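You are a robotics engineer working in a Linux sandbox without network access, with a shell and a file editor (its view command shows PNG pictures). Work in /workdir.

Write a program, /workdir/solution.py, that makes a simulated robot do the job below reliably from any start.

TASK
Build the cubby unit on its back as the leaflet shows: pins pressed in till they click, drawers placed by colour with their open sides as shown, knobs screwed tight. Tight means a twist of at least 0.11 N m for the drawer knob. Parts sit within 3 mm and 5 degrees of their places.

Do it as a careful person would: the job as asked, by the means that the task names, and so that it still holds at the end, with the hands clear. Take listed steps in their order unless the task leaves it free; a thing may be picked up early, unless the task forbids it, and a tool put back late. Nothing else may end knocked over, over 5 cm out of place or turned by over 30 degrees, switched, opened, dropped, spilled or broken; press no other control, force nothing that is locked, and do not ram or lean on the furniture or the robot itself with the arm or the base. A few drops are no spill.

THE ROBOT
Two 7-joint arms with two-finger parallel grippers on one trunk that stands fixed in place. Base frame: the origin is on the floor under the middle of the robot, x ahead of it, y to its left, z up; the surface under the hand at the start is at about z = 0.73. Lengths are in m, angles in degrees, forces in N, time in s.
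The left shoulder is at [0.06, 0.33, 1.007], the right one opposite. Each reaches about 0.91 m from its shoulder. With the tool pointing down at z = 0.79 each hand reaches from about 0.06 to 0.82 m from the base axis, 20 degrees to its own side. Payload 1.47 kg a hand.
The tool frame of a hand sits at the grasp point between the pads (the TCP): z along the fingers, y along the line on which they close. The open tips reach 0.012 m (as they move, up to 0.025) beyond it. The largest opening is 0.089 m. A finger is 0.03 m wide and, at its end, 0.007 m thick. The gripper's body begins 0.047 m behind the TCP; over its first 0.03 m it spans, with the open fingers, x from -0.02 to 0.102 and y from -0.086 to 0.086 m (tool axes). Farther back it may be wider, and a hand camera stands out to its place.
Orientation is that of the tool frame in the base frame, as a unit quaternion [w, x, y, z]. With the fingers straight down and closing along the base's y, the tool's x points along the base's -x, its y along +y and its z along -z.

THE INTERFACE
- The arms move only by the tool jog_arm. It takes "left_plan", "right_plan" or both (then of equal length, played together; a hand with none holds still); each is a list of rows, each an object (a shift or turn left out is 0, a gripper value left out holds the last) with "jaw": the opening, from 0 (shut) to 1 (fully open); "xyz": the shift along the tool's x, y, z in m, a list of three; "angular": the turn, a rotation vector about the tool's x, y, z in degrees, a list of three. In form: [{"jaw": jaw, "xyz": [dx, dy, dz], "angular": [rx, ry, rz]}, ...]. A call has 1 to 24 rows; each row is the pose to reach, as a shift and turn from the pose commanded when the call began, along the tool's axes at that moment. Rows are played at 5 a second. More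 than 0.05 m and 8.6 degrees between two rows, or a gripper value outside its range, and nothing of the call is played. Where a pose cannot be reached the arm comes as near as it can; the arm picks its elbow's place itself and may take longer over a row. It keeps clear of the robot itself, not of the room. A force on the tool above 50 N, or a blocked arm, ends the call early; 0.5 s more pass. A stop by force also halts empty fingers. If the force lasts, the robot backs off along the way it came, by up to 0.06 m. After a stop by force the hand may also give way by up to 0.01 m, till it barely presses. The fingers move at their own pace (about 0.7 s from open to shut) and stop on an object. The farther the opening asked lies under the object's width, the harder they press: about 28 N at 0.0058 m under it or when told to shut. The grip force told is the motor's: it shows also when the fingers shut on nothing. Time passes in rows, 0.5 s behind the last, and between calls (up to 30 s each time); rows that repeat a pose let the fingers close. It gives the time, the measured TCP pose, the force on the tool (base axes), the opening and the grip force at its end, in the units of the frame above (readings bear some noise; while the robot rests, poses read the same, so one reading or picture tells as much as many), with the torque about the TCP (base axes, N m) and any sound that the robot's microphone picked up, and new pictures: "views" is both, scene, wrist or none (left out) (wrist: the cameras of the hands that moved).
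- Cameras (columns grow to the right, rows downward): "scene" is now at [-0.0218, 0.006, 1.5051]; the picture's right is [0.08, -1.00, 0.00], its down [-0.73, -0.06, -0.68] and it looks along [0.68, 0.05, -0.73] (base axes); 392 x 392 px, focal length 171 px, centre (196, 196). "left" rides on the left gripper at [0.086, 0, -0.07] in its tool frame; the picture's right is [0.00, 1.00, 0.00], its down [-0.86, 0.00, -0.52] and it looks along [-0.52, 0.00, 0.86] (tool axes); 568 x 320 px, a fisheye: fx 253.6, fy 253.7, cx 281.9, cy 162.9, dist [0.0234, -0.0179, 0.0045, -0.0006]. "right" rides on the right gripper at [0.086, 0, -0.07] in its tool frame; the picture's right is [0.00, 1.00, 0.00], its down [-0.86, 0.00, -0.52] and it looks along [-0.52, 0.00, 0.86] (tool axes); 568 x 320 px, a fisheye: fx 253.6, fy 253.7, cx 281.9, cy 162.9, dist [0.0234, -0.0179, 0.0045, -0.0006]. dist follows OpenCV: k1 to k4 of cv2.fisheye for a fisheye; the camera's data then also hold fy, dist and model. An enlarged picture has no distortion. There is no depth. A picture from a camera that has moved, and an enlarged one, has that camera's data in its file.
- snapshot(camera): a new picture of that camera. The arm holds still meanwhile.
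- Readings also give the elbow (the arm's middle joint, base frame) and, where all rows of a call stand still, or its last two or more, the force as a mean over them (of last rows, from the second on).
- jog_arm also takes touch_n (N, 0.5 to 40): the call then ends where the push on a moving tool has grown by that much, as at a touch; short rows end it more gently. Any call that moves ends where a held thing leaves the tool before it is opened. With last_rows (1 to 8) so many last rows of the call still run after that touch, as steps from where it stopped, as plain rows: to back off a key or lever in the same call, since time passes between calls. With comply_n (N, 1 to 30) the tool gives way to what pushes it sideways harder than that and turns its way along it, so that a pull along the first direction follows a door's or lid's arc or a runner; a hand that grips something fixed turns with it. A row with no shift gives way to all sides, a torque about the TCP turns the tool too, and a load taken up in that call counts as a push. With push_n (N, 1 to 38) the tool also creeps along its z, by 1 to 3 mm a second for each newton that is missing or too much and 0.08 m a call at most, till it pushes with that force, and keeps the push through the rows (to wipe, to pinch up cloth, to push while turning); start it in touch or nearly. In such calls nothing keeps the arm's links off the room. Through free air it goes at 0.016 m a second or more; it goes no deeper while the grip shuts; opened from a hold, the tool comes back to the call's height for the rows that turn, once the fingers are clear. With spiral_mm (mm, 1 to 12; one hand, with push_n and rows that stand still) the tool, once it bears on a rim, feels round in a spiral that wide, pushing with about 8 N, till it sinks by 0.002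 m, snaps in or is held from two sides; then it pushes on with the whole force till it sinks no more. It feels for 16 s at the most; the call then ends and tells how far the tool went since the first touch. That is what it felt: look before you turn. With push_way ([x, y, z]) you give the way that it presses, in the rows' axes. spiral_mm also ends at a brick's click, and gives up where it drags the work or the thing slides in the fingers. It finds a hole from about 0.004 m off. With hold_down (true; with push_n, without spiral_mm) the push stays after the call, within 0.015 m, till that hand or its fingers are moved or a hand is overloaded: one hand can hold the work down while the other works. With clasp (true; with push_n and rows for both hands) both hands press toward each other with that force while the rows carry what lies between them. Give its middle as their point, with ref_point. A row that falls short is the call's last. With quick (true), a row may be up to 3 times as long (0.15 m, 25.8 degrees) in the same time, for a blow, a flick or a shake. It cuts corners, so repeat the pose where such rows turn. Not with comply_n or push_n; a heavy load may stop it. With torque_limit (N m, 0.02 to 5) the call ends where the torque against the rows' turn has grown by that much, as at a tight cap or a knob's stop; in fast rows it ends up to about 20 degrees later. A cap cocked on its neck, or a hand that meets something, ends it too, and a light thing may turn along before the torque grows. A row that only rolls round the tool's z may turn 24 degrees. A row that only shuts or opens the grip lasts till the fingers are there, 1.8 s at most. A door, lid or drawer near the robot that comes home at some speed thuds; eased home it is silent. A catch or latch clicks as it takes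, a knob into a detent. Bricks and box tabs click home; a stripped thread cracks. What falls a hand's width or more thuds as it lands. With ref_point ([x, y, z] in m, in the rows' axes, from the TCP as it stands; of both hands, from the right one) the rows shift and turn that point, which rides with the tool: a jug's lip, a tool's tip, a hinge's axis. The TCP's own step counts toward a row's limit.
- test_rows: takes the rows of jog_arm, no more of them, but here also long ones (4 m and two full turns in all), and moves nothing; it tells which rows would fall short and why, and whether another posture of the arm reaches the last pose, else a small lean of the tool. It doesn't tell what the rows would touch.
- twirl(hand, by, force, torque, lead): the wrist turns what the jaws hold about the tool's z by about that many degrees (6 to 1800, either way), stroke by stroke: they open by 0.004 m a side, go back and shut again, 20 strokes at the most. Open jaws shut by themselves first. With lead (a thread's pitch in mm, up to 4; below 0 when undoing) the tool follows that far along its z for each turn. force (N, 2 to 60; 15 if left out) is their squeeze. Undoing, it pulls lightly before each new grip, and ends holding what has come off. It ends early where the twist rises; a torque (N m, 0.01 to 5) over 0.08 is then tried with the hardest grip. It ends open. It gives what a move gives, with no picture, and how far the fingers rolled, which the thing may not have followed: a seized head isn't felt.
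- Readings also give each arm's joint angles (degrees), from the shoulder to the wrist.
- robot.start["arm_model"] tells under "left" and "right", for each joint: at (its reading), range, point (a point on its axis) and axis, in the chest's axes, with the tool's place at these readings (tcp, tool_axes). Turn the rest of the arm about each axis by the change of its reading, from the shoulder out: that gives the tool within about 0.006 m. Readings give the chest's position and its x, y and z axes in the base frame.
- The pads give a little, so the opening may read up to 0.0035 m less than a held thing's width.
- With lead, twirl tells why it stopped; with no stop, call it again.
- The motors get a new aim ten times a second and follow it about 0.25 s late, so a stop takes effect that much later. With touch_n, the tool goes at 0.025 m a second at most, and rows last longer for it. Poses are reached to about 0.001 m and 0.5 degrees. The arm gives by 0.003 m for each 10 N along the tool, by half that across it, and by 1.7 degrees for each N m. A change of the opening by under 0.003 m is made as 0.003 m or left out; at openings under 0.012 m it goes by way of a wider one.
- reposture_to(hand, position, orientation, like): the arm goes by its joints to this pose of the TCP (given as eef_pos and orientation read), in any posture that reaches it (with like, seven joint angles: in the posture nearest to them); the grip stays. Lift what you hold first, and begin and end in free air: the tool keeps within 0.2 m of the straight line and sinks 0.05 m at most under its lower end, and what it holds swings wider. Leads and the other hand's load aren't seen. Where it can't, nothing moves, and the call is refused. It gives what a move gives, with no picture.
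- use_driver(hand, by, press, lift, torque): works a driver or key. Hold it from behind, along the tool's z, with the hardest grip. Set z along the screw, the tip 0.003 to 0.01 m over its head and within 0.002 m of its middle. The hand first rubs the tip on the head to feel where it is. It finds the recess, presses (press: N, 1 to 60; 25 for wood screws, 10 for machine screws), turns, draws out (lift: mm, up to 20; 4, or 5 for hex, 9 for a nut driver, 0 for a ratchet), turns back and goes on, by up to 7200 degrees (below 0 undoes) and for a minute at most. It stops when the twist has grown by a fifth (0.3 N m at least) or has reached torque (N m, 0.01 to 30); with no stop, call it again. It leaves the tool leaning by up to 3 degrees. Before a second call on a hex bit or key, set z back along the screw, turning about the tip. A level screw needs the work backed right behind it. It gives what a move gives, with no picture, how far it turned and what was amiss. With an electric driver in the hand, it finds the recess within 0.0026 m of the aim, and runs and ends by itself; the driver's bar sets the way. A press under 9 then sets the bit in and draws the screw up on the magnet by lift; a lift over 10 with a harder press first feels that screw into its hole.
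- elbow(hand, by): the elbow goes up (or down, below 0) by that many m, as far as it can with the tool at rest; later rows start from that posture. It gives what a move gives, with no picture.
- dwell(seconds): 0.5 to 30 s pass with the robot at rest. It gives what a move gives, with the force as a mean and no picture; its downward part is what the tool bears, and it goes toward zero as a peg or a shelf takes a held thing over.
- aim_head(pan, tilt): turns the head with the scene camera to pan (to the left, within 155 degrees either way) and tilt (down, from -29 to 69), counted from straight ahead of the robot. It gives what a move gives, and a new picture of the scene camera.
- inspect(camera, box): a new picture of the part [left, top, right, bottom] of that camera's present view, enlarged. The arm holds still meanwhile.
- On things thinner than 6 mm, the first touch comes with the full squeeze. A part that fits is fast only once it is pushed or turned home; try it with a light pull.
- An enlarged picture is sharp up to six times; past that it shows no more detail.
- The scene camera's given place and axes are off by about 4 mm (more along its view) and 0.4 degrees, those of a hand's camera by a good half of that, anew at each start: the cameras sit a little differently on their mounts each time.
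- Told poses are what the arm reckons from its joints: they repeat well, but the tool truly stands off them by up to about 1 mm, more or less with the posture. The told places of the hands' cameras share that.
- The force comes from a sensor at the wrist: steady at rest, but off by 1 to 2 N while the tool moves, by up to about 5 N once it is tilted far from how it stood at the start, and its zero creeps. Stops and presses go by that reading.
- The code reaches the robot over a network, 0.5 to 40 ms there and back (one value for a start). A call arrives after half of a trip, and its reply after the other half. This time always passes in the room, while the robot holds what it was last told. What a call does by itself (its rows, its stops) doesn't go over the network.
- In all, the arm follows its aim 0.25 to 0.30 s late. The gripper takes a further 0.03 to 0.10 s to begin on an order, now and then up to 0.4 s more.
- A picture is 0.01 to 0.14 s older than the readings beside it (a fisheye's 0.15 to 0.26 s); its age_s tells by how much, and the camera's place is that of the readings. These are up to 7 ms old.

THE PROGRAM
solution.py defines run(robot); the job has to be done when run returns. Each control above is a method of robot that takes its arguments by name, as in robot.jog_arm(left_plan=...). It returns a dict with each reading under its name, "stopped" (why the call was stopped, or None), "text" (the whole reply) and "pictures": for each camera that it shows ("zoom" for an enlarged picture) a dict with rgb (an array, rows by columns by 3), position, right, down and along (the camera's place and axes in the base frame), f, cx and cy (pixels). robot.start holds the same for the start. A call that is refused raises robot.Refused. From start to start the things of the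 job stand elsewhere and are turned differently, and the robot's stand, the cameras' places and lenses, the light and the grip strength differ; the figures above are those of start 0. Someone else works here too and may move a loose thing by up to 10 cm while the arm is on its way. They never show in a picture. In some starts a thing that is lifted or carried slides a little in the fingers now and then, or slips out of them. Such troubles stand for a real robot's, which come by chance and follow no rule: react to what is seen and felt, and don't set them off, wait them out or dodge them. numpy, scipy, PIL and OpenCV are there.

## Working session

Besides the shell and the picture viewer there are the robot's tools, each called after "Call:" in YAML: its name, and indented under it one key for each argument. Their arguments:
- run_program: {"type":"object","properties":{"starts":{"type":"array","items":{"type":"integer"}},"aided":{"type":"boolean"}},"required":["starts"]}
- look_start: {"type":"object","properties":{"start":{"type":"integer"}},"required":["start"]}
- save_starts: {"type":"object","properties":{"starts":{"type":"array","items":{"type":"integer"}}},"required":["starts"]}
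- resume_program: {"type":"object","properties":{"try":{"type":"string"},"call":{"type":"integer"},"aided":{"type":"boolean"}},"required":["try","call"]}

Start 0 reads:
t: 0.0
left_eef_pos: [0.4445, 0.13, 1.0198]
left_orientation: [0.0, -0.001, 1.0, 0.0]
left_contact_force: [0.0, 0.0, 0.0]
left_moment: [0.0, 0.0, 0.0]
left_grip_width: 0.0888
left_grasp_force: 0.0
left_joint angles: [49.7, -9.2, -20.7, 117.5, -3.4, 71.1, -149.6]
left_elbow: [0.0749, 0.3409, 1.3039]
right_eef_pos: [0.4395, -0.2583, 1.0089]
right_orientation: [0.0, 0.0, 1.0, 0.0]
right_contact_force: [0.0, 0.0, 0.0]
right_moment: [0.0, 0.0, 0.0]
right_grip_width: 0.0888
right_grasp_force: 0.1
right_joint angles: [87.4, -43.1, -58.8, 125.4, -36.2, 82.3, -137.3]
right_elbow: [0.097, -0.5119, 1.2401]
chest position: [-0.0, 0.0002, 1.007]
chest axes: [[1.0, 0.0004, 0.0], [-0.0004, 1.0, 0.0], [0.0, 0.0, 1.0]]
head pan, tilt: [4.3, 47.2]
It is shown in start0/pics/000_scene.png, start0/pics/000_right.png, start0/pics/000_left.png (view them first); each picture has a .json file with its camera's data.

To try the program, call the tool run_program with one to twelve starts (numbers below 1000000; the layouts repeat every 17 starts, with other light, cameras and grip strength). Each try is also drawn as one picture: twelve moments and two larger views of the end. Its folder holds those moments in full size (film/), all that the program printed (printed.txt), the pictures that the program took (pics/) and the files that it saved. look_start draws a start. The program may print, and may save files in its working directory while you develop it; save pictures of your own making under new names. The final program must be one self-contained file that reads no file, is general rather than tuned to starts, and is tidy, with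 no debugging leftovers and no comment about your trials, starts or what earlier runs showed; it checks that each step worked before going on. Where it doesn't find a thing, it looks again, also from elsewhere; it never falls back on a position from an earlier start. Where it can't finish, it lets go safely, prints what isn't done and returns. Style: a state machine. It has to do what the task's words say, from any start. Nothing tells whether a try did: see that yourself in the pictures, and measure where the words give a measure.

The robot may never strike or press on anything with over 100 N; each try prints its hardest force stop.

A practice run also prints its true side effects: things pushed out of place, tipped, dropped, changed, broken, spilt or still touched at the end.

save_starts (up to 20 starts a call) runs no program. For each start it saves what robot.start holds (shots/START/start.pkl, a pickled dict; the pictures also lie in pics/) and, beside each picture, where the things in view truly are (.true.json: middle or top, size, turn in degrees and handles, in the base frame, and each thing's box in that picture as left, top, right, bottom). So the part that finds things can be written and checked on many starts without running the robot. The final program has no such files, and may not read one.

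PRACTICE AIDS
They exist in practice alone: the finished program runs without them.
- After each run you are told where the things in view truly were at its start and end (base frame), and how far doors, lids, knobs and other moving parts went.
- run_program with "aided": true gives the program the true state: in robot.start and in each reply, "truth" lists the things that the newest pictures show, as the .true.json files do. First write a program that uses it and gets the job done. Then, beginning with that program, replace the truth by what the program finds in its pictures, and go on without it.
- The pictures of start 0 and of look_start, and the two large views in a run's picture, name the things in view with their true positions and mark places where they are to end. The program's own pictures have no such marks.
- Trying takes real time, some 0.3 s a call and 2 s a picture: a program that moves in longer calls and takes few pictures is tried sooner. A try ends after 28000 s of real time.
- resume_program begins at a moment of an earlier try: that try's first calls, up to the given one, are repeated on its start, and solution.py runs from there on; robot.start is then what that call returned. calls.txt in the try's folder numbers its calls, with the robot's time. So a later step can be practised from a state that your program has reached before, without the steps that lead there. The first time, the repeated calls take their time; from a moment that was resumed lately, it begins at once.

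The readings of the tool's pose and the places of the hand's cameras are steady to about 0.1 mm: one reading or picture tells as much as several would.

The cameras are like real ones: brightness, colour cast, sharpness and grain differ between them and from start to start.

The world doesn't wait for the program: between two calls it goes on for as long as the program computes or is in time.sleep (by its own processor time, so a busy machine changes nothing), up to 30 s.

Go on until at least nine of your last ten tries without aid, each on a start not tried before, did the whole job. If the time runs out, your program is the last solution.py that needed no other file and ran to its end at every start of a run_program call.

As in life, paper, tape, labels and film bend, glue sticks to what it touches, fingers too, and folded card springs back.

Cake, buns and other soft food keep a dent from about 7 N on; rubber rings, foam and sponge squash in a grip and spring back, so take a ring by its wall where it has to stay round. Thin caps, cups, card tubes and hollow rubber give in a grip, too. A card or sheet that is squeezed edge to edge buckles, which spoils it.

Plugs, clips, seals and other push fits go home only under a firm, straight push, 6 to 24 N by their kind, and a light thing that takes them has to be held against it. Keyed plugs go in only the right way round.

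```bash
cd /workdir; ls -laR . | head -50; nproc; free -g; python3 -c "import cv2, scipy, numpy; print(cv2.__version__, scipy.__version__, numpy.__version__)"
```

```text
.:
total 16
drwxr-xr-x  4 agent agent 4096 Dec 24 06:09 .
drwxr-xr-x 22 root  root  4096 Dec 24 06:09 ..
drwxr-xr-x  2 agent agent 4096 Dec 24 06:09 pics
drwxr-xr-x  3 agent agent 4096 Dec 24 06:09 start0

./pics:
total 8
drwxr-xr-x 2 agent agent 4096 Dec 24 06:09 .
drwxr-xr-x 4 agent agent 4096 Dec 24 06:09 ..

./start0:
total 12
drwxr-xr-x 3 agent agent 4096 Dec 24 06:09 .
drwxr-xr-x 4 agent agent 4096 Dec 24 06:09 ..
drwxr-xr-x 2 agent agent 4096 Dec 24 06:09 pics

./start0/pics:
total 804
drwxr-xr-x 2 agent agent   4096 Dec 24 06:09 .
drwxr-xr-x 3 agent agent   4096 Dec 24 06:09 ..
-rw-r--r-- 1 agent agent    274 Jan  1  1970 000_left.json
-rw-r--r-- 1 agent agent 255308 Jan  1  1970 000_left.png
-rw-r--r-- 1 agent agent    272 Jan  1  1970 000_right.json
-rw-r--r-- 1 agent agent 283182 Jan  1  1970 000_right.png
-rw-r--r-- 1 agent agent    198 Jan  1  1970 000_scene.json
-rw-r--r-- 1 agent agent 257621 Jan  1  1970 000_scene.png
2
               total        used        free      shared  buff/cache   available
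Mem:               3           0           3           0           0           3
Swap:              0           0           0
4.12.0 1.16.1 2.3.5
```

View /workdir/start0/pics/000_scene.png

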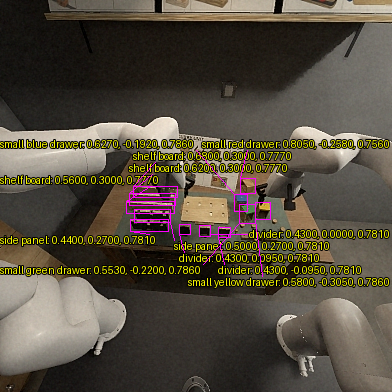

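View /workdir/start0/pics/000_right.png

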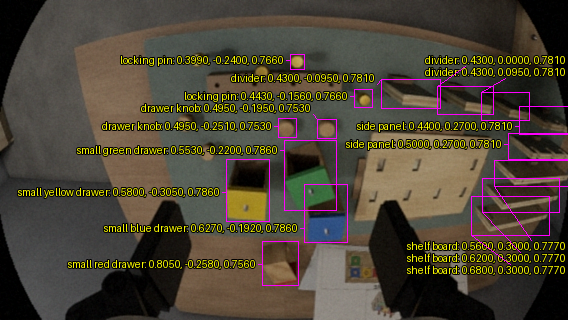

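View /workdir/start0/pics/000_left.png

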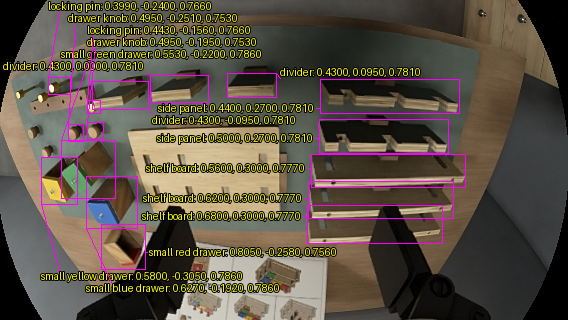

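Call:
save_starts:
  starts: [0,1,2,3,4,5,6,7,8,9,10,11,12,13,14,15,16]

```text
shots/0: start.pkl, pics/000_scene.true.json, pics/000_right.true.json, pics/000_left.true.json
shots/1: start.pkl, pics/000_scene.true.json, pics/000_right.true.json, pics/000_left.true.json
shots/2: start.pkl, pics/000_scene.true.json, pics/000_right.true.json, pics/000_left.true.json
shots/3: start.pkl, pics/000_scene.true.json, pics/000_right.true.json, pics/000_left.true.json
shots/4: start.pkl, pics/000_scene.true.json, pics/000_right.true.json, pics/000_left.true.json
shots/5: start.pkl, pics/000_scene.true.json, pics/000_right.true.json, pics/000_left.true.json
shots/6: start.pkl, pics/000_scene.true.json, pics/000_right.true.json, pics/000_left.true.json
shots/7: start.pkl, pics/000_scene.true.json, pics/000_right.true.json, pics/000_left.true.json
shots/8: start.pkl, pics/000_scene.true.json, pics/000_right.true.json, pics/000_left.true.json
shots/9: start.pkl, pics/000_scene.true.json, pics/000_right.true.json, pics/000_left.true.json
shots/10: start.pkl, pics/000_scene.true.json, pics/000_right.true.json, pics/000_left.true.json
shots/11: start.pkl, pics/000_scene.true.json, pics/000_right.true.json, pics/000_left.true.json
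shots/12: start.pkl, pics/000_scene.true.json, pics/000_right.true.json, pics/000_left.true.json
shots/13: start.pkl, pics/000_scene.true.json, pics/000_right.true.json, pics/000_left.true.json
shots/14: start.pkl, pics/000_scene.true.json, pics/000_right.true.json, pics/000_left.true.json
shots/15: start.pkl, pics/000_scene.true.json, pics/000_right.true.json, pics/000_left.true.json
shots/16: start.pkl, pics/000_scene.true.json, pics/000_right.true.json, pics/000_left.true.json
```

Call:
look_start:
  start: 1

```text
t: 0.0
left_eef_pos: [0.3705, 0.1266, 1.0772]
left_orientation: [0.0, -0.001, 1.0, 0.0]
left_contact_force: [0.0, 0.0, 0.0]
left_moment: [0.0, 0.0, 0.0]
left_grip_width: 0.0888
left_grasp_force: 0.0
left_joint angles: [61.0, -22.8, -22.3, 119.4, -8.6, 81.9, -138.4]
left_elbow: [0.0439, 0.3999, 1.296]
right_eef_pos: [0.371, -0.2766, 1.0889]
right_orientation: [0.0, 0.0, 1.0, 0.0]
right_contact_force: [0.0, 0.0, 0.0]
right_moment: [0.0, 0.0, 0.0]
right_grip_width: 0.0888
right_grasp_force: 0.0
right_joint angles: [72.9, -47.1, -39.4, 123.9, -27.8, 95.2, -139.0]
right_elbow: [0.037, -0.518, 1.2361]
chest position: [0.0, -0.0, 1.007]
chest axes: [[1.0, 0.0004, 0.0], [-0.0004, 1.0, 0.0], [0.0, 0.0, 1.0]]
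head pan, tilt: [-7.6, 51.0]
pictures: runs/002_start1/pics/000_scene.png, runs/002_start1/pics/000_right.png, runs/002_start1/pics/000_left.png
```

```bash
cd /workdir; cat start0/pics/*.json; pip list 2>/dev/null | head -60; which gcc g++ cc
```

```text
{"position": [0.3593, 0.1301, 1.0903], "right": [0.0009, 1.0, -0.0003], "down": [0.8568, -0.0007, 0.5157], "along": [0.5157, -0.0007, -0.8568], "f": 253.6, "cx": 281.9, "cy": 162.9, "fy": 253.7, "dist": [0.0234, -0.0179, 0.0045, -0.0006], "model": "fisheye", "age_s": 0.208}{"position": [0.3542, -0.258, 1.0796], "right": [0.0022, 1.0, 0.0002], "down": [0.8563, -0.002, 0.5164], "along": [0.5164, -0.0009, -0.8563], "f": 253.6, "cx": 281.9, "cy": 162.9, "fy": 253.7, "dist": [0.0234, -0.0179, 0.0045, -0.0006], "model": "fisheye", "age_s": 0.192}{"position": [-0.0218, 0.006, 1.5051], "right": [0.0753, -0.9972, 0.0], "down": [-0.7314, -0.0553, -0.6797], "along": [0.6778, 0.0512, -0.7335], "f": 170.6, "cx": 196.0, "cy": 196.0, "age_s": 0.113}which: no gcc in (/usr/local/sbin:/usr/local/bin:/usr/sbin:/usr/bin:/sbin:/bin)
which: no g++ in (/usr/local/sbin:/usr/local/bin:/usr/sbin:/usr/bin:/sbin:/bin)
which: no cc in (/usr/local/sbin:/usr/local/bin:/usr/sbin:/usr/bin:/sbin:/bin)
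```

```bash
cd /workdir; ls shots/0 shots/0/pics; for c in scene left right; do echo $c; cat shots/0/pics/000_$c.true.json; echo; done; python3 -c "
import pickle
s=pickle.load(open('shots/0/start.pkl','rb'))
for k,v in s.items():
    if k=='pictures':
        for c,p in v.items(): print(c,{a:(b if a!='rgb' else b.shape) for a,b in p.items()})
    else: print(k,repr(v))
"
```

```text
shots/0:
pics
start.pkl

shots/0/pics:
000_left.json
000_left.png
000_left.true.json
000_right.json
000_right.png
000_right.true.json
000_scene.json
000_scene.png
000_scene.true.json
scene
{"time_s": 0.0, "things": [{"name": "side panel", "centre": [0.44, 0.27, 0.781], "size": [0.012, 0.176, 0.078], "yaw": 0.0, "tilt": 0, "foot_top_z": [0.742, 0.82], "box": [130, 219, 168, 231]}, {"name": "side panel", "centre": [0.5, 0.27, 0.781], "size": [0.012, 0.176, 0.078], "yaw": 0.0, "tilt": 0, "foot_top_z": [0.742, 0.82], "box": [134, 209, 170, 222]}, {"name": "shelf board", "centre": [0.56, 0.3, 0.777], "size": [0.25, 0.012, 0.07], "yaw": -90.0, "tilt": 0, "foot_top_z": [0.742, 0.812], "box": [126, 201, 174, 213]}, {"name": "shelf board", "centre": [0.62, 0.3, 0.777], "size": [0.25, 0.012, 0.07], "yaw": -90.0, "tilt": 0, "foot_top_z": [0.742, 0.812], "box": [129, 193, 175, 205]}, {"name": "shelf board", "centre": [0.68, 0.3, 0.777], "size": [0.25, 0.012, 0.07], "yaw": -90.0, "tilt": 0, "foot_top_z": [0.742, 0.812], "box": [133, 186, 177, 197]}, {"name": "divider", "centre": [0.43, 0.095, 0.781], "size": [0.012, 0.051, 0.078], "yaw": 0.0, "tilt": 0, "foot_top_z": [0.742, 0.82], "box": [179, 224, 190, 234]}, {"name": "divider", "centre": [0.43, 0.0, 0.781], "size": [0.012, 0.051, 0.078], "yaw": 0.0, "tilt": 0, "foot_top_z": [0.742, 0.82], "box": [199, 225, 210, 236]}, {"name": "divider", "centre": [0.43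, -0.095, 0.781], "size": [0.012, 0.051, 0.078], "yaw": 0.0, "tilt": 0, "foot_top_z": [0.742, 0.82], "box": [218, 227, 230, 237]}, {"name": "small red drawer", "centre": [0.805, -0.258, 0.756], "size": [0.053, 0.05, 0.089], "yaw": 91.0, "tilt": 90, "foot_top_z": [0.73, 0.783], "box": [240, 178, 255, 193]}, {"name": "small yellow drawer", "centre": [0.58, -0.305, 0.786], "size": [0.053, 0.05, 0.089], "yaw": -95.0, "tilt": 0, "foot_top_z": [0.742, 0.831], "box": [255, 202, 270, 219]}, {"name": "small blue drawer", "centre": [0.627, -0.192, 0.786], "size": [0.053, 0.05, 0.089], "yaw": 92.0, "tilt": 0, "foot_top_z": [0.742, 0.831], "box": [234, 194, 247, 211]}, {"name": "small green drawer", "centre": [0.553, -0.22, 0.786], "size": [0.053, 0.05, 0.089], "yaw": -68.0, "tilt": 0, "foot_top_z": [0.742, 0.831], "box": [239, 204, 255, 223]}, {"name": "drawer knob", "centre": [0.495, -0.195, 0.753], "size": [0.024, 0.024, 0.022], "yaw": -90.0, "tilt": 0, "foot_top_z": [0.742, 0.764]}, {"name": "locking pin", "centre": [0.443, -0.156, 0.766], "size": [0.016, 0.016, 0.048], "yaw": -131.0, "tilt": 0, "foot_top_z": [0.742, 0.79]}, {"name": "drawer knob", "centre": [0.495, -0.251, 0.753], "size": [0.024, 0.024, 0.022], "yaw": -90.0, "tilt": 0, "foot_top_z": [0.742, 0.764]}, {"name": "locking pin", "centre": [0.399, -0.24, 0.766], "size": [0.016, 0.016, 0.048], "yaw": -117.0, "tilt": 0, "foot_top_z": [0.742, 0.79]}]}
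left
{"time_s": 0.0, "things": [{"name": "side panel", "centre": [0.44, 0.27, 0.781], "size": [0.012, 0.176, 0.078], "yaw": 0.0, "tilt": 0, "foot_top_z": [0.742, 0.82], "box": [320, 79, 459, 113]}, {"name": "side panel", "centre": [0.5, 0.27, 0.781], "size": [0.012, 0.176, 0.078], "yaw": 0.0, "tilt": 0, "foot_top_z": [0.742, 0.82], "box": [319, 119, 448, 153]}, {"name": "shelf board", "centre": [0.56, 0.3, 0.777], "size": [0.25, 0.012, 0.07], "yaw": -90.0, "tilt": 0, "foot_top_z": [0.742, 0.812], "box": [311, 154, 465, 187]}, {"name": "shelf board", "centre": [0.62, 0.3, 0.777], "size": [0.25, 0.012, 0.07], "yaw": -90.0, "tilt": 0, "foot_top_z": [0.742, 0.812], "box": [308, 181, 453, 218]}, {"name": "shelf board", "centre": [0.68, 0.3, 0.777], "size": [0.25, 0.012, 0.07], "yaw": -90.0, "tilt": 0, "foot_top_z": [0.742, 0.812], "box": [307, 205, 442, 243]}, {"name": "divider", "centre": [0.43, 0.095, 0.781], "size": [0.012, 0.051, 0.078], "yaw": 0.0, "tilt": 0, "foot_top_z": [0.742, 0.82], "box": [227, 73, 276, 97]}, {"name": "divider", "centre": [0.43, 0.0, 0.781], "size": [0.012, 0.051, 0.078], "yaw": 0.0, "tilt": 0, "foot_top_z": [0.742, 0.82], "box": [150, 75, 208, 102]}, {"name": "divider", "centre": [0.43, -0.095, 0.781], "size": [0.012, 0.051, 0.078], "yaw": 0.0, "tilt": 0, "foot_top_z": [0.742, 0.82], "box": [92, 81, 148, 109]}, {"name": "small red drawer", "centre": [0.805, -0.258, 0.756], "size": [0.053, 0.05, 0.089], "yaw": 91.0, "tilt": 90, "foot_top_z": [0.73, 0.783], "box": [101, 224, 145, 269]}, {"name": "small yellow drawer", "centre": [0.58, -0.305, 0.786], "size": [0.053, 0.05, 0.089], "yaw": -95.0, "tilt": 0, "foot_top_z": [0.742, 0.831], "box": [41, 157, 77, 204]}, {"name": "small blue drawer", "centre": [0.627, -0.192, 0.786], "size": [0.053, 0.05, 0.089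], "yaw": 92.0, "tilt": 0, "foot_top_z": [0.742, 0.831], "box": [86, 176, 137, 228]}, {"name": "small green drawer", "centre": [0.553, -0.22, 0.786], "size": [0.053, 0.05, 0.089], "yaw": -68.0, "tilt": 0, "foot_top_z": [0.742, 0.831], "box": [61, 140, 115, 198]}, {"name": "drawer knob", "centre": [0.495, -0.195, 0.753], "size": [0.024, 0.024, 0.022], "yaw": -90.0, "tilt": 0, "foot_top_z": [0.742, 0.764], "box": [87, 122, 103, 139]}, {"name": "locking pin", "centre": [0.443, -0.156, 0.766], "size": [0.016, 0.016, 0.048], "yaw": -131.0, "tilt": 0, "foot_top_z": [0.742, 0.79], "box": [87, 100, 100, 113]}, {"name": "drawer knob", "centre": [0.495, -0.251, 0.753], "size": [0.024, 0.024, 0.022], "yaw": -90.0, "tilt": 0, "foot_top_z": [0.742, 0.764], "box": [68, 124, 83, 141]}, {"name": "locking pin", "centre": [0.399, -0.24, 0.766], "size": [0.016, 0.016, 0.048], "yaw": -117.0, "tilt": 0, "foot_top_z": [0.742, 0.79], "box": [48, 77, 70, 94]}]}
right
{"time_s": 0.0, "things": [{"name": "side panel", "centre": [0.44, 0.27, 0.781], "size": [0.012, 0.176, 0.078], "yaw": 0.0, "tilt": 0, "foot_top_z": [0.742, 0.82], "box": [519, 106, 571, 134]}, {"name": "side panel", "centre": [0.5, 0.27, 0.781], "size": [0.012, 0.176, 0.078], "yaw": 0.0, "tilt": 0, "foot_top_z": [0.742, 0.82], "box": [508, 133, 570, 159]}, {"name": "shelf board", "centre": [0.56, 0.3, 0.777], "size": [0.25, 0.012, 0.07], "yaw": -90.0, "tilt": 0, "foot_top_z": [0.742, 0.812], "box": [494, 160, 568, 186]}, {"name": "shelf board", "centre": [0.62, 0.3, 0.777], "size": [0.25, 0.012, 0.07], "yaw": -90.0, "tilt": 0, "foot_top_z": [0.742, 0.812], "box": [482, 178, 559, 212]}, {"name": "shelf board", "centre": [0.68, 0.3, 0.777], "size": [0.25, 0.012, 0.07], "yaw": -90.0, "tilt": 0, "foot_top_z": [0.742, 0.812], "box": [471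, 196, 549, 235]}, {"name": "divider", "centre": [0.43, 0.095, 0.781], "size": [0.012, 0.051, 0.078], "yaw": 0.0, "tilt": 0, "foot_top_z": [0.742, 0.82], "box": [481, 92, 529, 120]}, {"name": "divider", "centre": [0.43, 0.0, 0.781], "size": [0.012, 0.051, 0.078], "yaw": 0.0, "tilt": 0, "foot_top_z": [0.742, 0.82], "box": [437, 86, 493, 114]}, {"name": "divider", "centre": [0.43, -0.095, 0.781], "size": [0.012, 0.051, 0.078], "yaw": 0.0, "tilt": 0, "foot_top_z": [0.742, 0.82], "box": [381, 79, 440, 108]}, {"name": "small red drawer", "centre": [0.805, -0.258, 0.756], "size": [0.053, 0.05, 0.089], "yaw": 91.0, "tilt": 90, "foot_top_z": [0.73, 0.783], "box": [262, 241, 298, 285]}, {"name": "small yellow drawer", "centre": [0.58, -0.305, 0.786], "size": [0.053, 0.05, 0.089], "yaw": -95.0, "tilt": 0, "foot_top_z": [0.742, 0.831], "box": [226, 159, 269, 221]}, {"name": "small blue drawer", "centre": [0.627, -0.192, 0.786], "size": [0.053, 0.05, 0.089], "yaw": 92.0, "tilt": 0, "foot_top_z": [0.742, 0.831], "box": [304, 184, 347, 242]}, {"name": "small green drawer", "centre": [0.553, -0.22, 0.786], "size": [0.053, 0.05, 0.089], "yaw": -68.0, "tilt": 0, "foot_top_z": [0.742, 0.831], "box": [284, 140, 336, 210]}, {"name": "drawer knob", "centre": [0.495, -0.195, 0.753], "size": [0.024, 0.024, 0.022], "yaw": -90.0, "tilt": 0, "foot_top_z": [0.742, 0.764], "box": [317, 119, 336, 138]}, {"name": "locking pin", "centre": [0.443, -0.156, 0.766], "size": [0.016, 0.016, 0.048], "yaw": -131.0, "tilt": 0, "foot_top_z": [0.742, 0.79], "box": [354, 89, 372, 107]}, {"name": "drawer knob", "centre": [0.495, -0.251, 0.753], "size": [0.024, 0.024, 0.022], "yaw": -90.0, "tilt": 0, "foot_top_z": [0.742, 0.764], "box": [278, 118, 296, 137]}, {"name": "locking pin", "centre": [0.399, -0.24, 0.766],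 "size": [0.016, 0.016, 0.048], "yaw": -117.0, "tilt": 0, "foot_top_z": [0.742, 0.79], "box": [290, 54, 304, 69]}]}
stopped None
text 't: 0.0\nleft_eef_pos: [0.4445, 0.13, 1.0198]\nleft_orientation: [0.0, -0.001, 1.0, 0.0]\nleft_contact_force: [0.0, 0.0, 0.0]\nleft_moment: [0.0, 0.0, 0.0]\nleft_grip_width: 0.0888\nleft_grasp_force: 0.0\nleft_joint angles: [49.7, -9.2, -20.7, 117.5, -3.4, 71.1, -149.6]\nleft_elbow: [0.0749, 0.3409, 1.3039]\nright_eef_pos: [0.4395, -0.2583, 1.0089]\nright_orientation: [0.0, 0.0, 1.0, 0.0]\nright_contact_force: [0.0, 0.0, 0.0]\nright_moment: [0.0, 0.0, 0.0]\nright_grip_width: 0.0888\nright_grasp_force: 0.1\nright_joint angles: [87.4, -43.1, -58.8, 125.4, -36.2, 82.3, -137.3]\nright_elbow: [0.097, -0.5119, 1.2401]\nchest position: [-0.0, 0.0002, 1.007]\nchest axes: [[1.0, 0.0004, 0.0], [-0.0004, 1.0, 0.0], [0.0, 0.0, 1.0]]\nhead pan, tilt: [4.3, 47.2]'
t 0.0
left_eef_pos [0.4445, 0.13, 1.0198]
left_orientation [0.0, -0.001, 1.0, 0.0]
left_contact_force [0.0, 0.0, 0.0]
left_moment [0.0, 0.0, 0.0]
left_grip_width 0.0888
left_grasp_force 0.0
left_joint angles [49.7, -9.2, -20.7, 117.5, -3.4, 71.1, -149.6]
left_elbow [0.0749, 0.3409, 1.3039]
right_eef_pos [0.4395, -0.2583, 1.0089]
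right_orientation [0.0, 0.0, 1.0, 0.0]
right_contact_force [0.0, 0.0, 0.0]
right_moment [0.0, 0.0, 0.0]
right_grip_width 0.0888
right_grasp_force 0.1
right_joint angles [87.4, -43.1, -58.8, 125.4, -36.2, 82.3, -137.3]
right_elbow [0.097, -0.5119, 1.2401]
chest position [-0.0, 0.0002, 1.007]
chest axes [[1.0, 0.0004, 0.0], [-0.0004, 1.0, 0.0], [0.0, 0.0, 1.0]]
head pan, tilt [4.3, 47.2]
scene {'position': array([-0.0218,  0.006 ,  1.5051]), 'right': array([ 0.0753, -0.9972,  0.    ]), 'down': array([-0.7314, -0.0553, -0.6797]), 'along': array([ 0.6778,  0.0512, -0.7335]), 'f': 170.6, 'cx': 196.0, 'cy': 196.0, 'age_s': 0.113, 'rgb': (392, 392, 3)}
right {'position': array([ 0.3542, -0.258 ,  1.0796]), 'right': array([2.2e-03, 1.0e+00, 2.0e-04]), 'down': array([ 0.8563, -0.002 ,  0.5164]), 'along': array([ 0.5164, -0.0009, -0.8563]), 'f': 253.6, 'cx': 281.9, 'cy': 162.9, 'fy': 253.7, 'dist': array([ 0.0234, -0.0179,  0.0045, -0.0006]), 'model': 'fisheye', 'age_s': 0.192, 'rgb': (320, 568, 3)}
left {'position': array([0.3593, 0.1301, 1.0903]), 'right': array([ 9.e-04,  1.e+00, -3.e-04]), 'down': array([ 8.568e-01, -7.000e-04,  5.157e-01]), 'along': array([ 5.157e-01, -7.000e-04, -8.568e-01]), 'f': 253.6, 'cx': 281.9, 'cy': 162.9, 'fy': 253.7, 'dist': array([ 0.0234, -0.0179,  0.0045, -0.0006]), 'model': 'fisheye', 'age_s': 0.208, 'rgb': (320, 568, 3)}
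arm_model {'left': {'at': [49.68, -9.16, -20.71, 117.47, -3.37, 71.14, -149.63], 'range': [[-175.0, 175.0], [-116.0, 118.0], [-175.0, 175.0], [-3.0, 181.0], [-175.0, 175.0], [-95.0, 178.0], [-175.0, 175.0]], 'point': [[0.06, 0.33, 0.0], [0.06, 0.33, 0.0], [0.0298, 0.3656, 0.2893], [0.0754, 0.3406, 0.2971], [0.379, 0.1683, 0.2595], [0.379, 0.1683, 0.2595], [0.4446, 0.1299, 0.1625]], 'axis': [[0.0, 0.0, -1.0], [0.7625, 0.647, 0.0], [0.103, -0.1213, -0.9873], [0.4873, 0.8714, -0.0563], [-0.8168, 0.4777, 0.3234], [0.5046, 0.8633, -0.0007], [0.0005, 0.0006, 1.0]], 'slides': [False, False, False, False, False, False, False], 'tcp': [0.4445, 0.1298, 0.0127], 'tool_axes': [[-1.0, -0.0011, 0.0005], [-0.0011, 1.0, -0.0006], [-0.0005, -0.0006, -1.0]]}, 'right': {'at': [87.42, -43.1, -58.81, 125.38, -36.16, 82.25, -137.29], 'range': [[-175.0, 175.0], [-116.0, 118.0], [-175.0, 175.0], [-3.0, 181.0], [-175.0, 175.0], [-95.0, 178.0], [-175.0, 175.0]], 'point': [[0.06, -0.33, 0.0], [0.06, -0.33, 0.0], [0.051, -0.53, 0.214], [0.0967, -0.5122, 0.2325], [0.3834, -0.31, 0.2486], [0.3834, -0.31, 0.2486], [0.4393, -0.2585, 0.1516]], 'axis': [[0.0, 0.0, 1.0], [-0.999, 0.0451, 0.0], [-0.0308, -0.6825, 0.7302], [-0.4892, 0.6474, 0.5845], [0.7285, 0.6717, -0.1342], [-0.6779, 0.7352, -0.0003], [0.0006, 0.0002, -1.0]], 'slides': [False, False, False, False, False, False, False], 'tcp': [0.4394, -0.2584, 0.0018], 'tool_axes': [[-1.0, 0.0006, -0.0006], [0.0006, 1.0, 0.0002], [0.0006, 0.0002, -1.0]]}}
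```

View /workdir/runs/002_start1/pics/000_left.png

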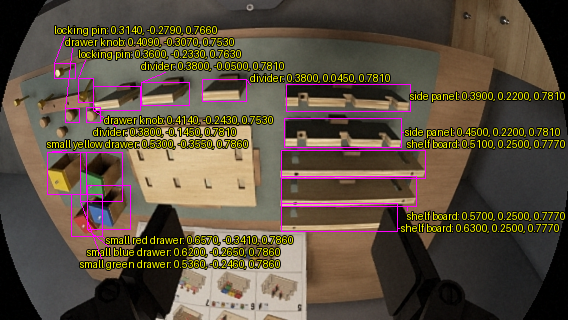

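View /workdir/runs/002_start1/pics/000_right.png

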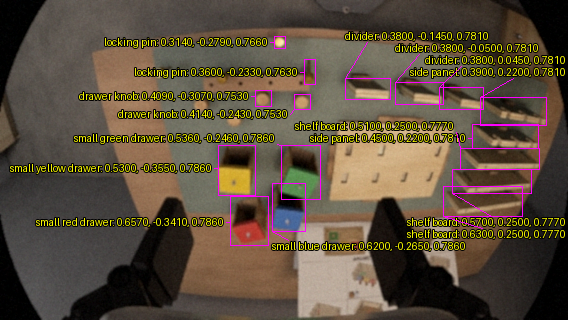

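```bash
cd /workdir; mkdir -p tmp; cat > tools.py <<'E'
import cv2, numpy as np, sys
def montage(files, out, cols=2, scale=1.0):
    ims=[cv2.imread(f) if isinstance(f,str) else f for f in files]
    ims=[cv2.resize(i,None,fx=scale,fy=scale,interpolation=cv2.INTER_CUBIC) for i in ims]
    h=max(i.shape[0] for i in ims); w=max(i.shape[1] for i in ims)
    rows=(len(ims)+cols-1)//cols
    M=np.zeros((rows*h,cols*w,3),np.uint8)
    for k,i in enumerate(ims):
        r,c=divmod(k,cols); M[r*h:r*h+i.shape[0],c*w:c*w+i.shape[1]]=i
    cv2.imwrite(out,M)
if __name__=='__main__':
    montage(sys.argv[4:],sys.argv[1],int(sys.argv[2]),float(sys.argv[3]))
E
python3 tools.py tmp/a.png 1 2.5 shots/0/pics/000_left.png shots/0/pics/000_right.png
python3 tools.py tmp/b.png 3 1 shots/{1,2,3,4,5,6,7,8,9,10,11,12,13,14,15}/pics/000_right.png
python3 - <<'E'
import json
for s in range(17):
    d={}
    for c in ['scene','left','right']:
        for t in json.load(open(f'/workdir/shots/{s}/pics/000_{c}.true.json'))['things']:
            d[(t['name'],tuple(t['centre']))]=t
    print(s)
    for k,t in sorted(d.items()):
        if s<3 or 'drawer' in k[0] or 'pin' in k[0] or t['yaw'] not in (0,-90) : print('   ',t['name'],t['centre'],t['yaw'],t['tilt'])
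E
```

```text
0
    divider [0.43, -0.095, 0.781] 0.0 0
    divider [0.43, 0.0, 0.781] 0.0 0
    divider [0.43, 0.095, 0.781] 0.0 0
    drawer knob [0.495, -0.251, 0.753] -90.0 0
    drawer knob [0.495, -0.195, 0.753] -90.0 0
    locking pin [0.399, -0.24, 0.766] -117.0 0
    locking pin [0.443, -0.156, 0.766] -131.0 0
    shelf board [0.56, 0.3, 0.777] -90.0 0
    shelf board [0.62, 0.3, 0.777] -90.0 0
    shelf board [0.68, 0.3, 0.777] -90.0 0
    side panel [0.44, 0.27, 0.781] 0.0 0
    side panel [0.5, 0.27, 0.781] 0.0 0
    small blue drawer [0.627, -0.192, 0.786] 92.0 0
    small green drawer [0.553, -0.22, 0.786] -68.0 0
    small red drawer [0.805, -0.258, 0.756] 91.0 90
    small yellow drawer [0.58, -0.305, 0.786] -95.0 0
1
    divider [0.38, -0.145, 0.781] 0.0 0
    divider [0.38, -0.05, 0.781] 0.0 0
    divider [0.38, 0.045, 0.781] 0.0 0
    drawer knob [0.409, -0.307, 0.753] -5.0 0
    drawer knob [0.414, -0.243, 0.753] -16.0 0
    locking pin [0.314, -0.279, 0.766] 24.0 0
    locking pin [0.36, -0.233, 0.763] 78.0 35
    shelf board [0.51, 0.25, 0.777] -90.0 0
    shelf board [0.57, 0.25, 0.777] -90.0 0
    shelf board [0.63, 0.25, 0.777] -90.0 0
    side panel [0.39, 0.22, 0.781] 0.0 0
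    side panel [0.45, 0.22, 0.781] 0.0 0
    small blue drawer [0.62, -0.265, 0.786] -100.0 0
    small green drawer [0.536, -0.246, 0.786] -109.0 0
    small red drawer [0.657, -0.341, 0.786] -72.0 0
    small yellow drawer [0.53, -0.355, 0.786] -95.0 0
2
    divider [0.43, -0.095, 0.781] 0.0 0
    divider [0.43, 0.0, 0.781] 0.0 0
    divider [0.43, 0.095, 0.781] 0.0 0
    drawer knob [0.495, -0.251, 0.753] -90.0 0
    drawer knob [0.495, -0.195, 0.753] -90.0 0
    locking pin [0.418, -0.159, 0.766] -5.0 0
    locking pin [0.455, -0.25, 0.766] 37.0 0
    shelf board [0.56, 0.3, 0.777] -90.0 0
    shelf board [0.62, 0.3, 0.777] -90.0 0
    shelf board [0.68, 0.3, 0.777] -90.0 0
    side panel [0.44, 0.27, 0.781] 0.0 0
    side panel [0.5, 0.27, 0.781] 0.0 0
    small blue drawer [0.682, -0.203, 0.786] 171.0 0
    small green drawer [0.594, -0.248, 0.786] 83.0 0
    small red drawer [0.712, -0.313, 0.786] -153.0 0
    small yellow drawer [0.623, -0.355, 0.786] -95.0 0
3
    drawer knob [0.473, -0.302, 0.753] 162.0 0
    drawer knob [0.495, -0.245, 0.753] -90.0 0
    locking pin [0.385, -0.165, 0.766] 123.0 0
    locking pin [0.396, -0.309, 0.766] -47.0 0
    small blue drawer [0.653, -0.261, 0.786] -21.0 0
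    small green drawer [0.551, -0.269, 0.786] -172.0 0
    small red drawer [0.694, -0.385, 0.786] 94.0 0
    small yellow drawer [0.58, -0.355, 0.786] -95.0 0
4
    drawer knob [0.417, -0.203, 0.753] 107.0 0
    drawer knob [0.445, -0.251, 0.753] -90.0 0
    locking pin [0.305, -0.226, 0.754] -83.0 0
    locking pin [0.339, -0.248, 0.766] 178.0 0
    small blue drawer [0.601, -0.199, 0.786] 20.0 0
    small green drawer [0.506, -0.2, 0.786] 110.0 0
    small red drawer [0.612, -0.342, 0.786] -13.0 0
    small yellow drawer [0.53, -0.305, 0.786] -95.0 0
5
    drawer knob [0.382, -0.196, 0.753] 50.0 0
    drawer knob [0.42, -0.14, 0.753] -114.0 0
    locking pin [0.291, -0.162, 0.766] 17.0 0
    locking pin [0.33, -0.193, 0.77] -90.0 0
    small blue drawer [0.595, -0.156, 0.786] -72.0 0
    small green drawer [0.484, -0.136, 0.786] 147.0 0
    small red drawer [0.565, -0.276, 0.786] 99.0 0
    small yellow drawer [0.482, -0.265, 0.786] -107.0 0
6
    drawer knob [0.42, -0.271, 0.753] -26.0 0
    drawer knob [0.421, -0.373, 0.753] 2.0 0
    locking pin [0.281, -0.365, 0.766] -91.0 0
    locking pin [0.294, -0.245, 0.766] -58.0 0
    small blue drawer [0.57, -0.315, 0.786] -100.0 0
    small green drawer [0.499, -0.305, 0.786] 83.0 0
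    small red drawer [0.607, -0.401, 0.786] -56.0 0
    small yellow drawer [0.48, -0.405, 0.786] -95.0 0
7
    drawer knob [0.366, -0.236, 0.753] 56.0 0
    drawer knob [0.374, -0.153, 0.753] -12.0 0
    locking pin [0.209, -0.236, 0.745] -80.0 69
    locking pin [0.28, -0.161, 0.766] 176.0 0
    small blue drawer [0.537, -0.198, 0.786] 82.0 0
    small green drawer [0.43, -0.215, 0.786] -82.0 0
    small red drawer [0.556, -0.326, 0.786] 20.0 0
    small yellow drawer [0.43, -0.305, 0.786] -95.0 0
8
    drawer knob [0.392, -0.127, 0.753] -4.0 0
    drawer knob [0.445, -0.196, 0.753] -21.0 0
    locking pin [0.283, -0.176, 0.766] 119.0 0
    locking pin [0.345, -0.122, 0.766] 92.0 0
    small blue drawer [0.57, -0.165, 0.786] -100.0 0
    small green drawer [0.491, -0.123, 0.786] 35.0 0
    small red drawer [0.699, -0.239, 0.756] 132.0 90
    small yellow drawer [0.538, -0.304, 0.786] 65.0 0
9
    drawer knob [0.395, -0.351, 0.753] -90.0 0
    drawer knob [0.395, -0.295, 0.753] -90.0 0
    locking pin [0.271, -0.353, 0.766] 10.0 0
    locking pin [0.302, -0.265, 0.766] -56.0 0
    small blue drawer [0.57, -0.315, 0.786] -100.0 0
    small green drawer [0.48, -0.315, 0.786] -82.0 0
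    small red drawer [0.584, -0.435, 0.786] 149.0 0
    small yellow drawer [0.479, -0.477, 0.786] -66.0 0
10
    drawer knob [0.469, -0.163, 0.753] -62.0 0
    drawer knob [0.47, -0.32, 0.753] -93.0 0
    locking pin [0.399, -0.153, 0.766] -155.0 0
    locking pin [0.408, -0.287, 0.766] 24.0 0
    small blue drawer [0.706, -0.232, 0.786] 16.0 0
    small green drawer [0.549, -0.257, 0.786] 177.0 0
    small red drawer [0.677, -0.384, 0.786] 18.0 0
    small yellow drawer [0.562, -0.394, 0.786] 83.0 0
11
    drawer knob [0.495, -0.251, 0.753] -90.0 0
    drawer knob [0.495, -0.195, 0.753] -90.0 0
    locking pin [0.43, -0.243, 0.77] -90.0 0
    locking pin [0.457, -0.183, 0.766] -157.0 0
    small blue drawer [0.634, -0.172, 0.786] -70.0 0
    small green drawer [0.553, -0.218, 0.786] -106.0 0
    small red drawer [0.799, -0.304, 0.756] -123.0 90
    small yellow drawer [0.567, -0.305, 0.786] 106.0 0
12
    drawer knob [0.445, -0.245, 0.753] -90.0 0
    drawer knob [0.459, -0.283, 0.753] 83.0 0
    locking pin [0.344, -0.303, 0.766] -121.0 0
    locking pin [0.428, -0.175, 0.766] 177.0 0
    small blue drawer [0.619, -0.214, 0.786] 2.0 0
    small green drawer [0.536, -0.244, 0.786] -146.0 0
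    small red drawer [0.603, -0.363, 0.786] -178.0 0
    small yellow drawer [0.53, -0.355, 0.786] -95.0 0
13
    drawer knob [0.508, -0.216, 0.753] -75.0 0
    drawer knob [0.516, -0.303, 0.753] 0.0 0
    locking pin [0.364, -0.273, 0.766] -1.0 0
    locking pin [0.446, -0.212, 0.766] 99.0 0
    small blue drawer [0.691, -0.259, 0.786] 119.0 0
    small green drawer [0.58, -0.265, 0.786] -82.0 0
    small red drawer [0.655, -0.372, 0.786] 7.0 0
    small yellow drawer [0.58, -0.355, 0.786] -95.0 0
14
    drawer knob [0.462, -0.255, 0.753] 58.0 0
    drawer knob [0.495, -0.301, 0.753] -90.0 0
    locking pin [0.383, -0.3, 0.766] 2.0 0
    locking pin [0.397, -0.214, 0.766] -99.0 0
    small blue drawer [0.656, -0.257, 0.786] -127.0 0
    small green drawer [0.577, -0.234, 0.786] 4.0 0
    small red drawer [0.784, -0.398, 0.756] -28.0 90
    small yellow drawer [0.564, -0.345, 0.786] -130.0 0
15
    drawer knob [0.495, -0.301, 0.753] -90.0 0
    drawer knob [0.495, -0.245, 0.753] -90.0 0
    locking pin [0.378, -0.294, 0.766] -54.0 0
    locking pin [0.385, -0.233, 0.766] -46.0 0
    small blue drawer [0.678, -0.251, 0.786] -2.0 0
    small green drawer [0.558, -0.255, 0.786] 102.0 0
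    small red drawer [0.716, -0.364, 0.786] 179.0 0
    small yellow drawer [0.59, -0.397, 0.786] 14.0 0
16
    drawer knob [0.495, -0.201, 0.753] -90.0 0
    drawer knob [0.495, -0.145, 0.753] -90.0 0
    locking pin [0.374, -0.174, 0.766] 92.0 0
    locking pin [0.397, -0.101, 0.766] 69.0 0
    small blue drawer [0.67, -0.165, 0.786] -100.0 0
    small green drawer [0.58, -0.165, 0.786] -82.0 0
    small red drawer [0.715, -0.285, 0.786] 30.0 0
    small yellow drawer [0.576, -0.284, 0.786] -34.0 0
```

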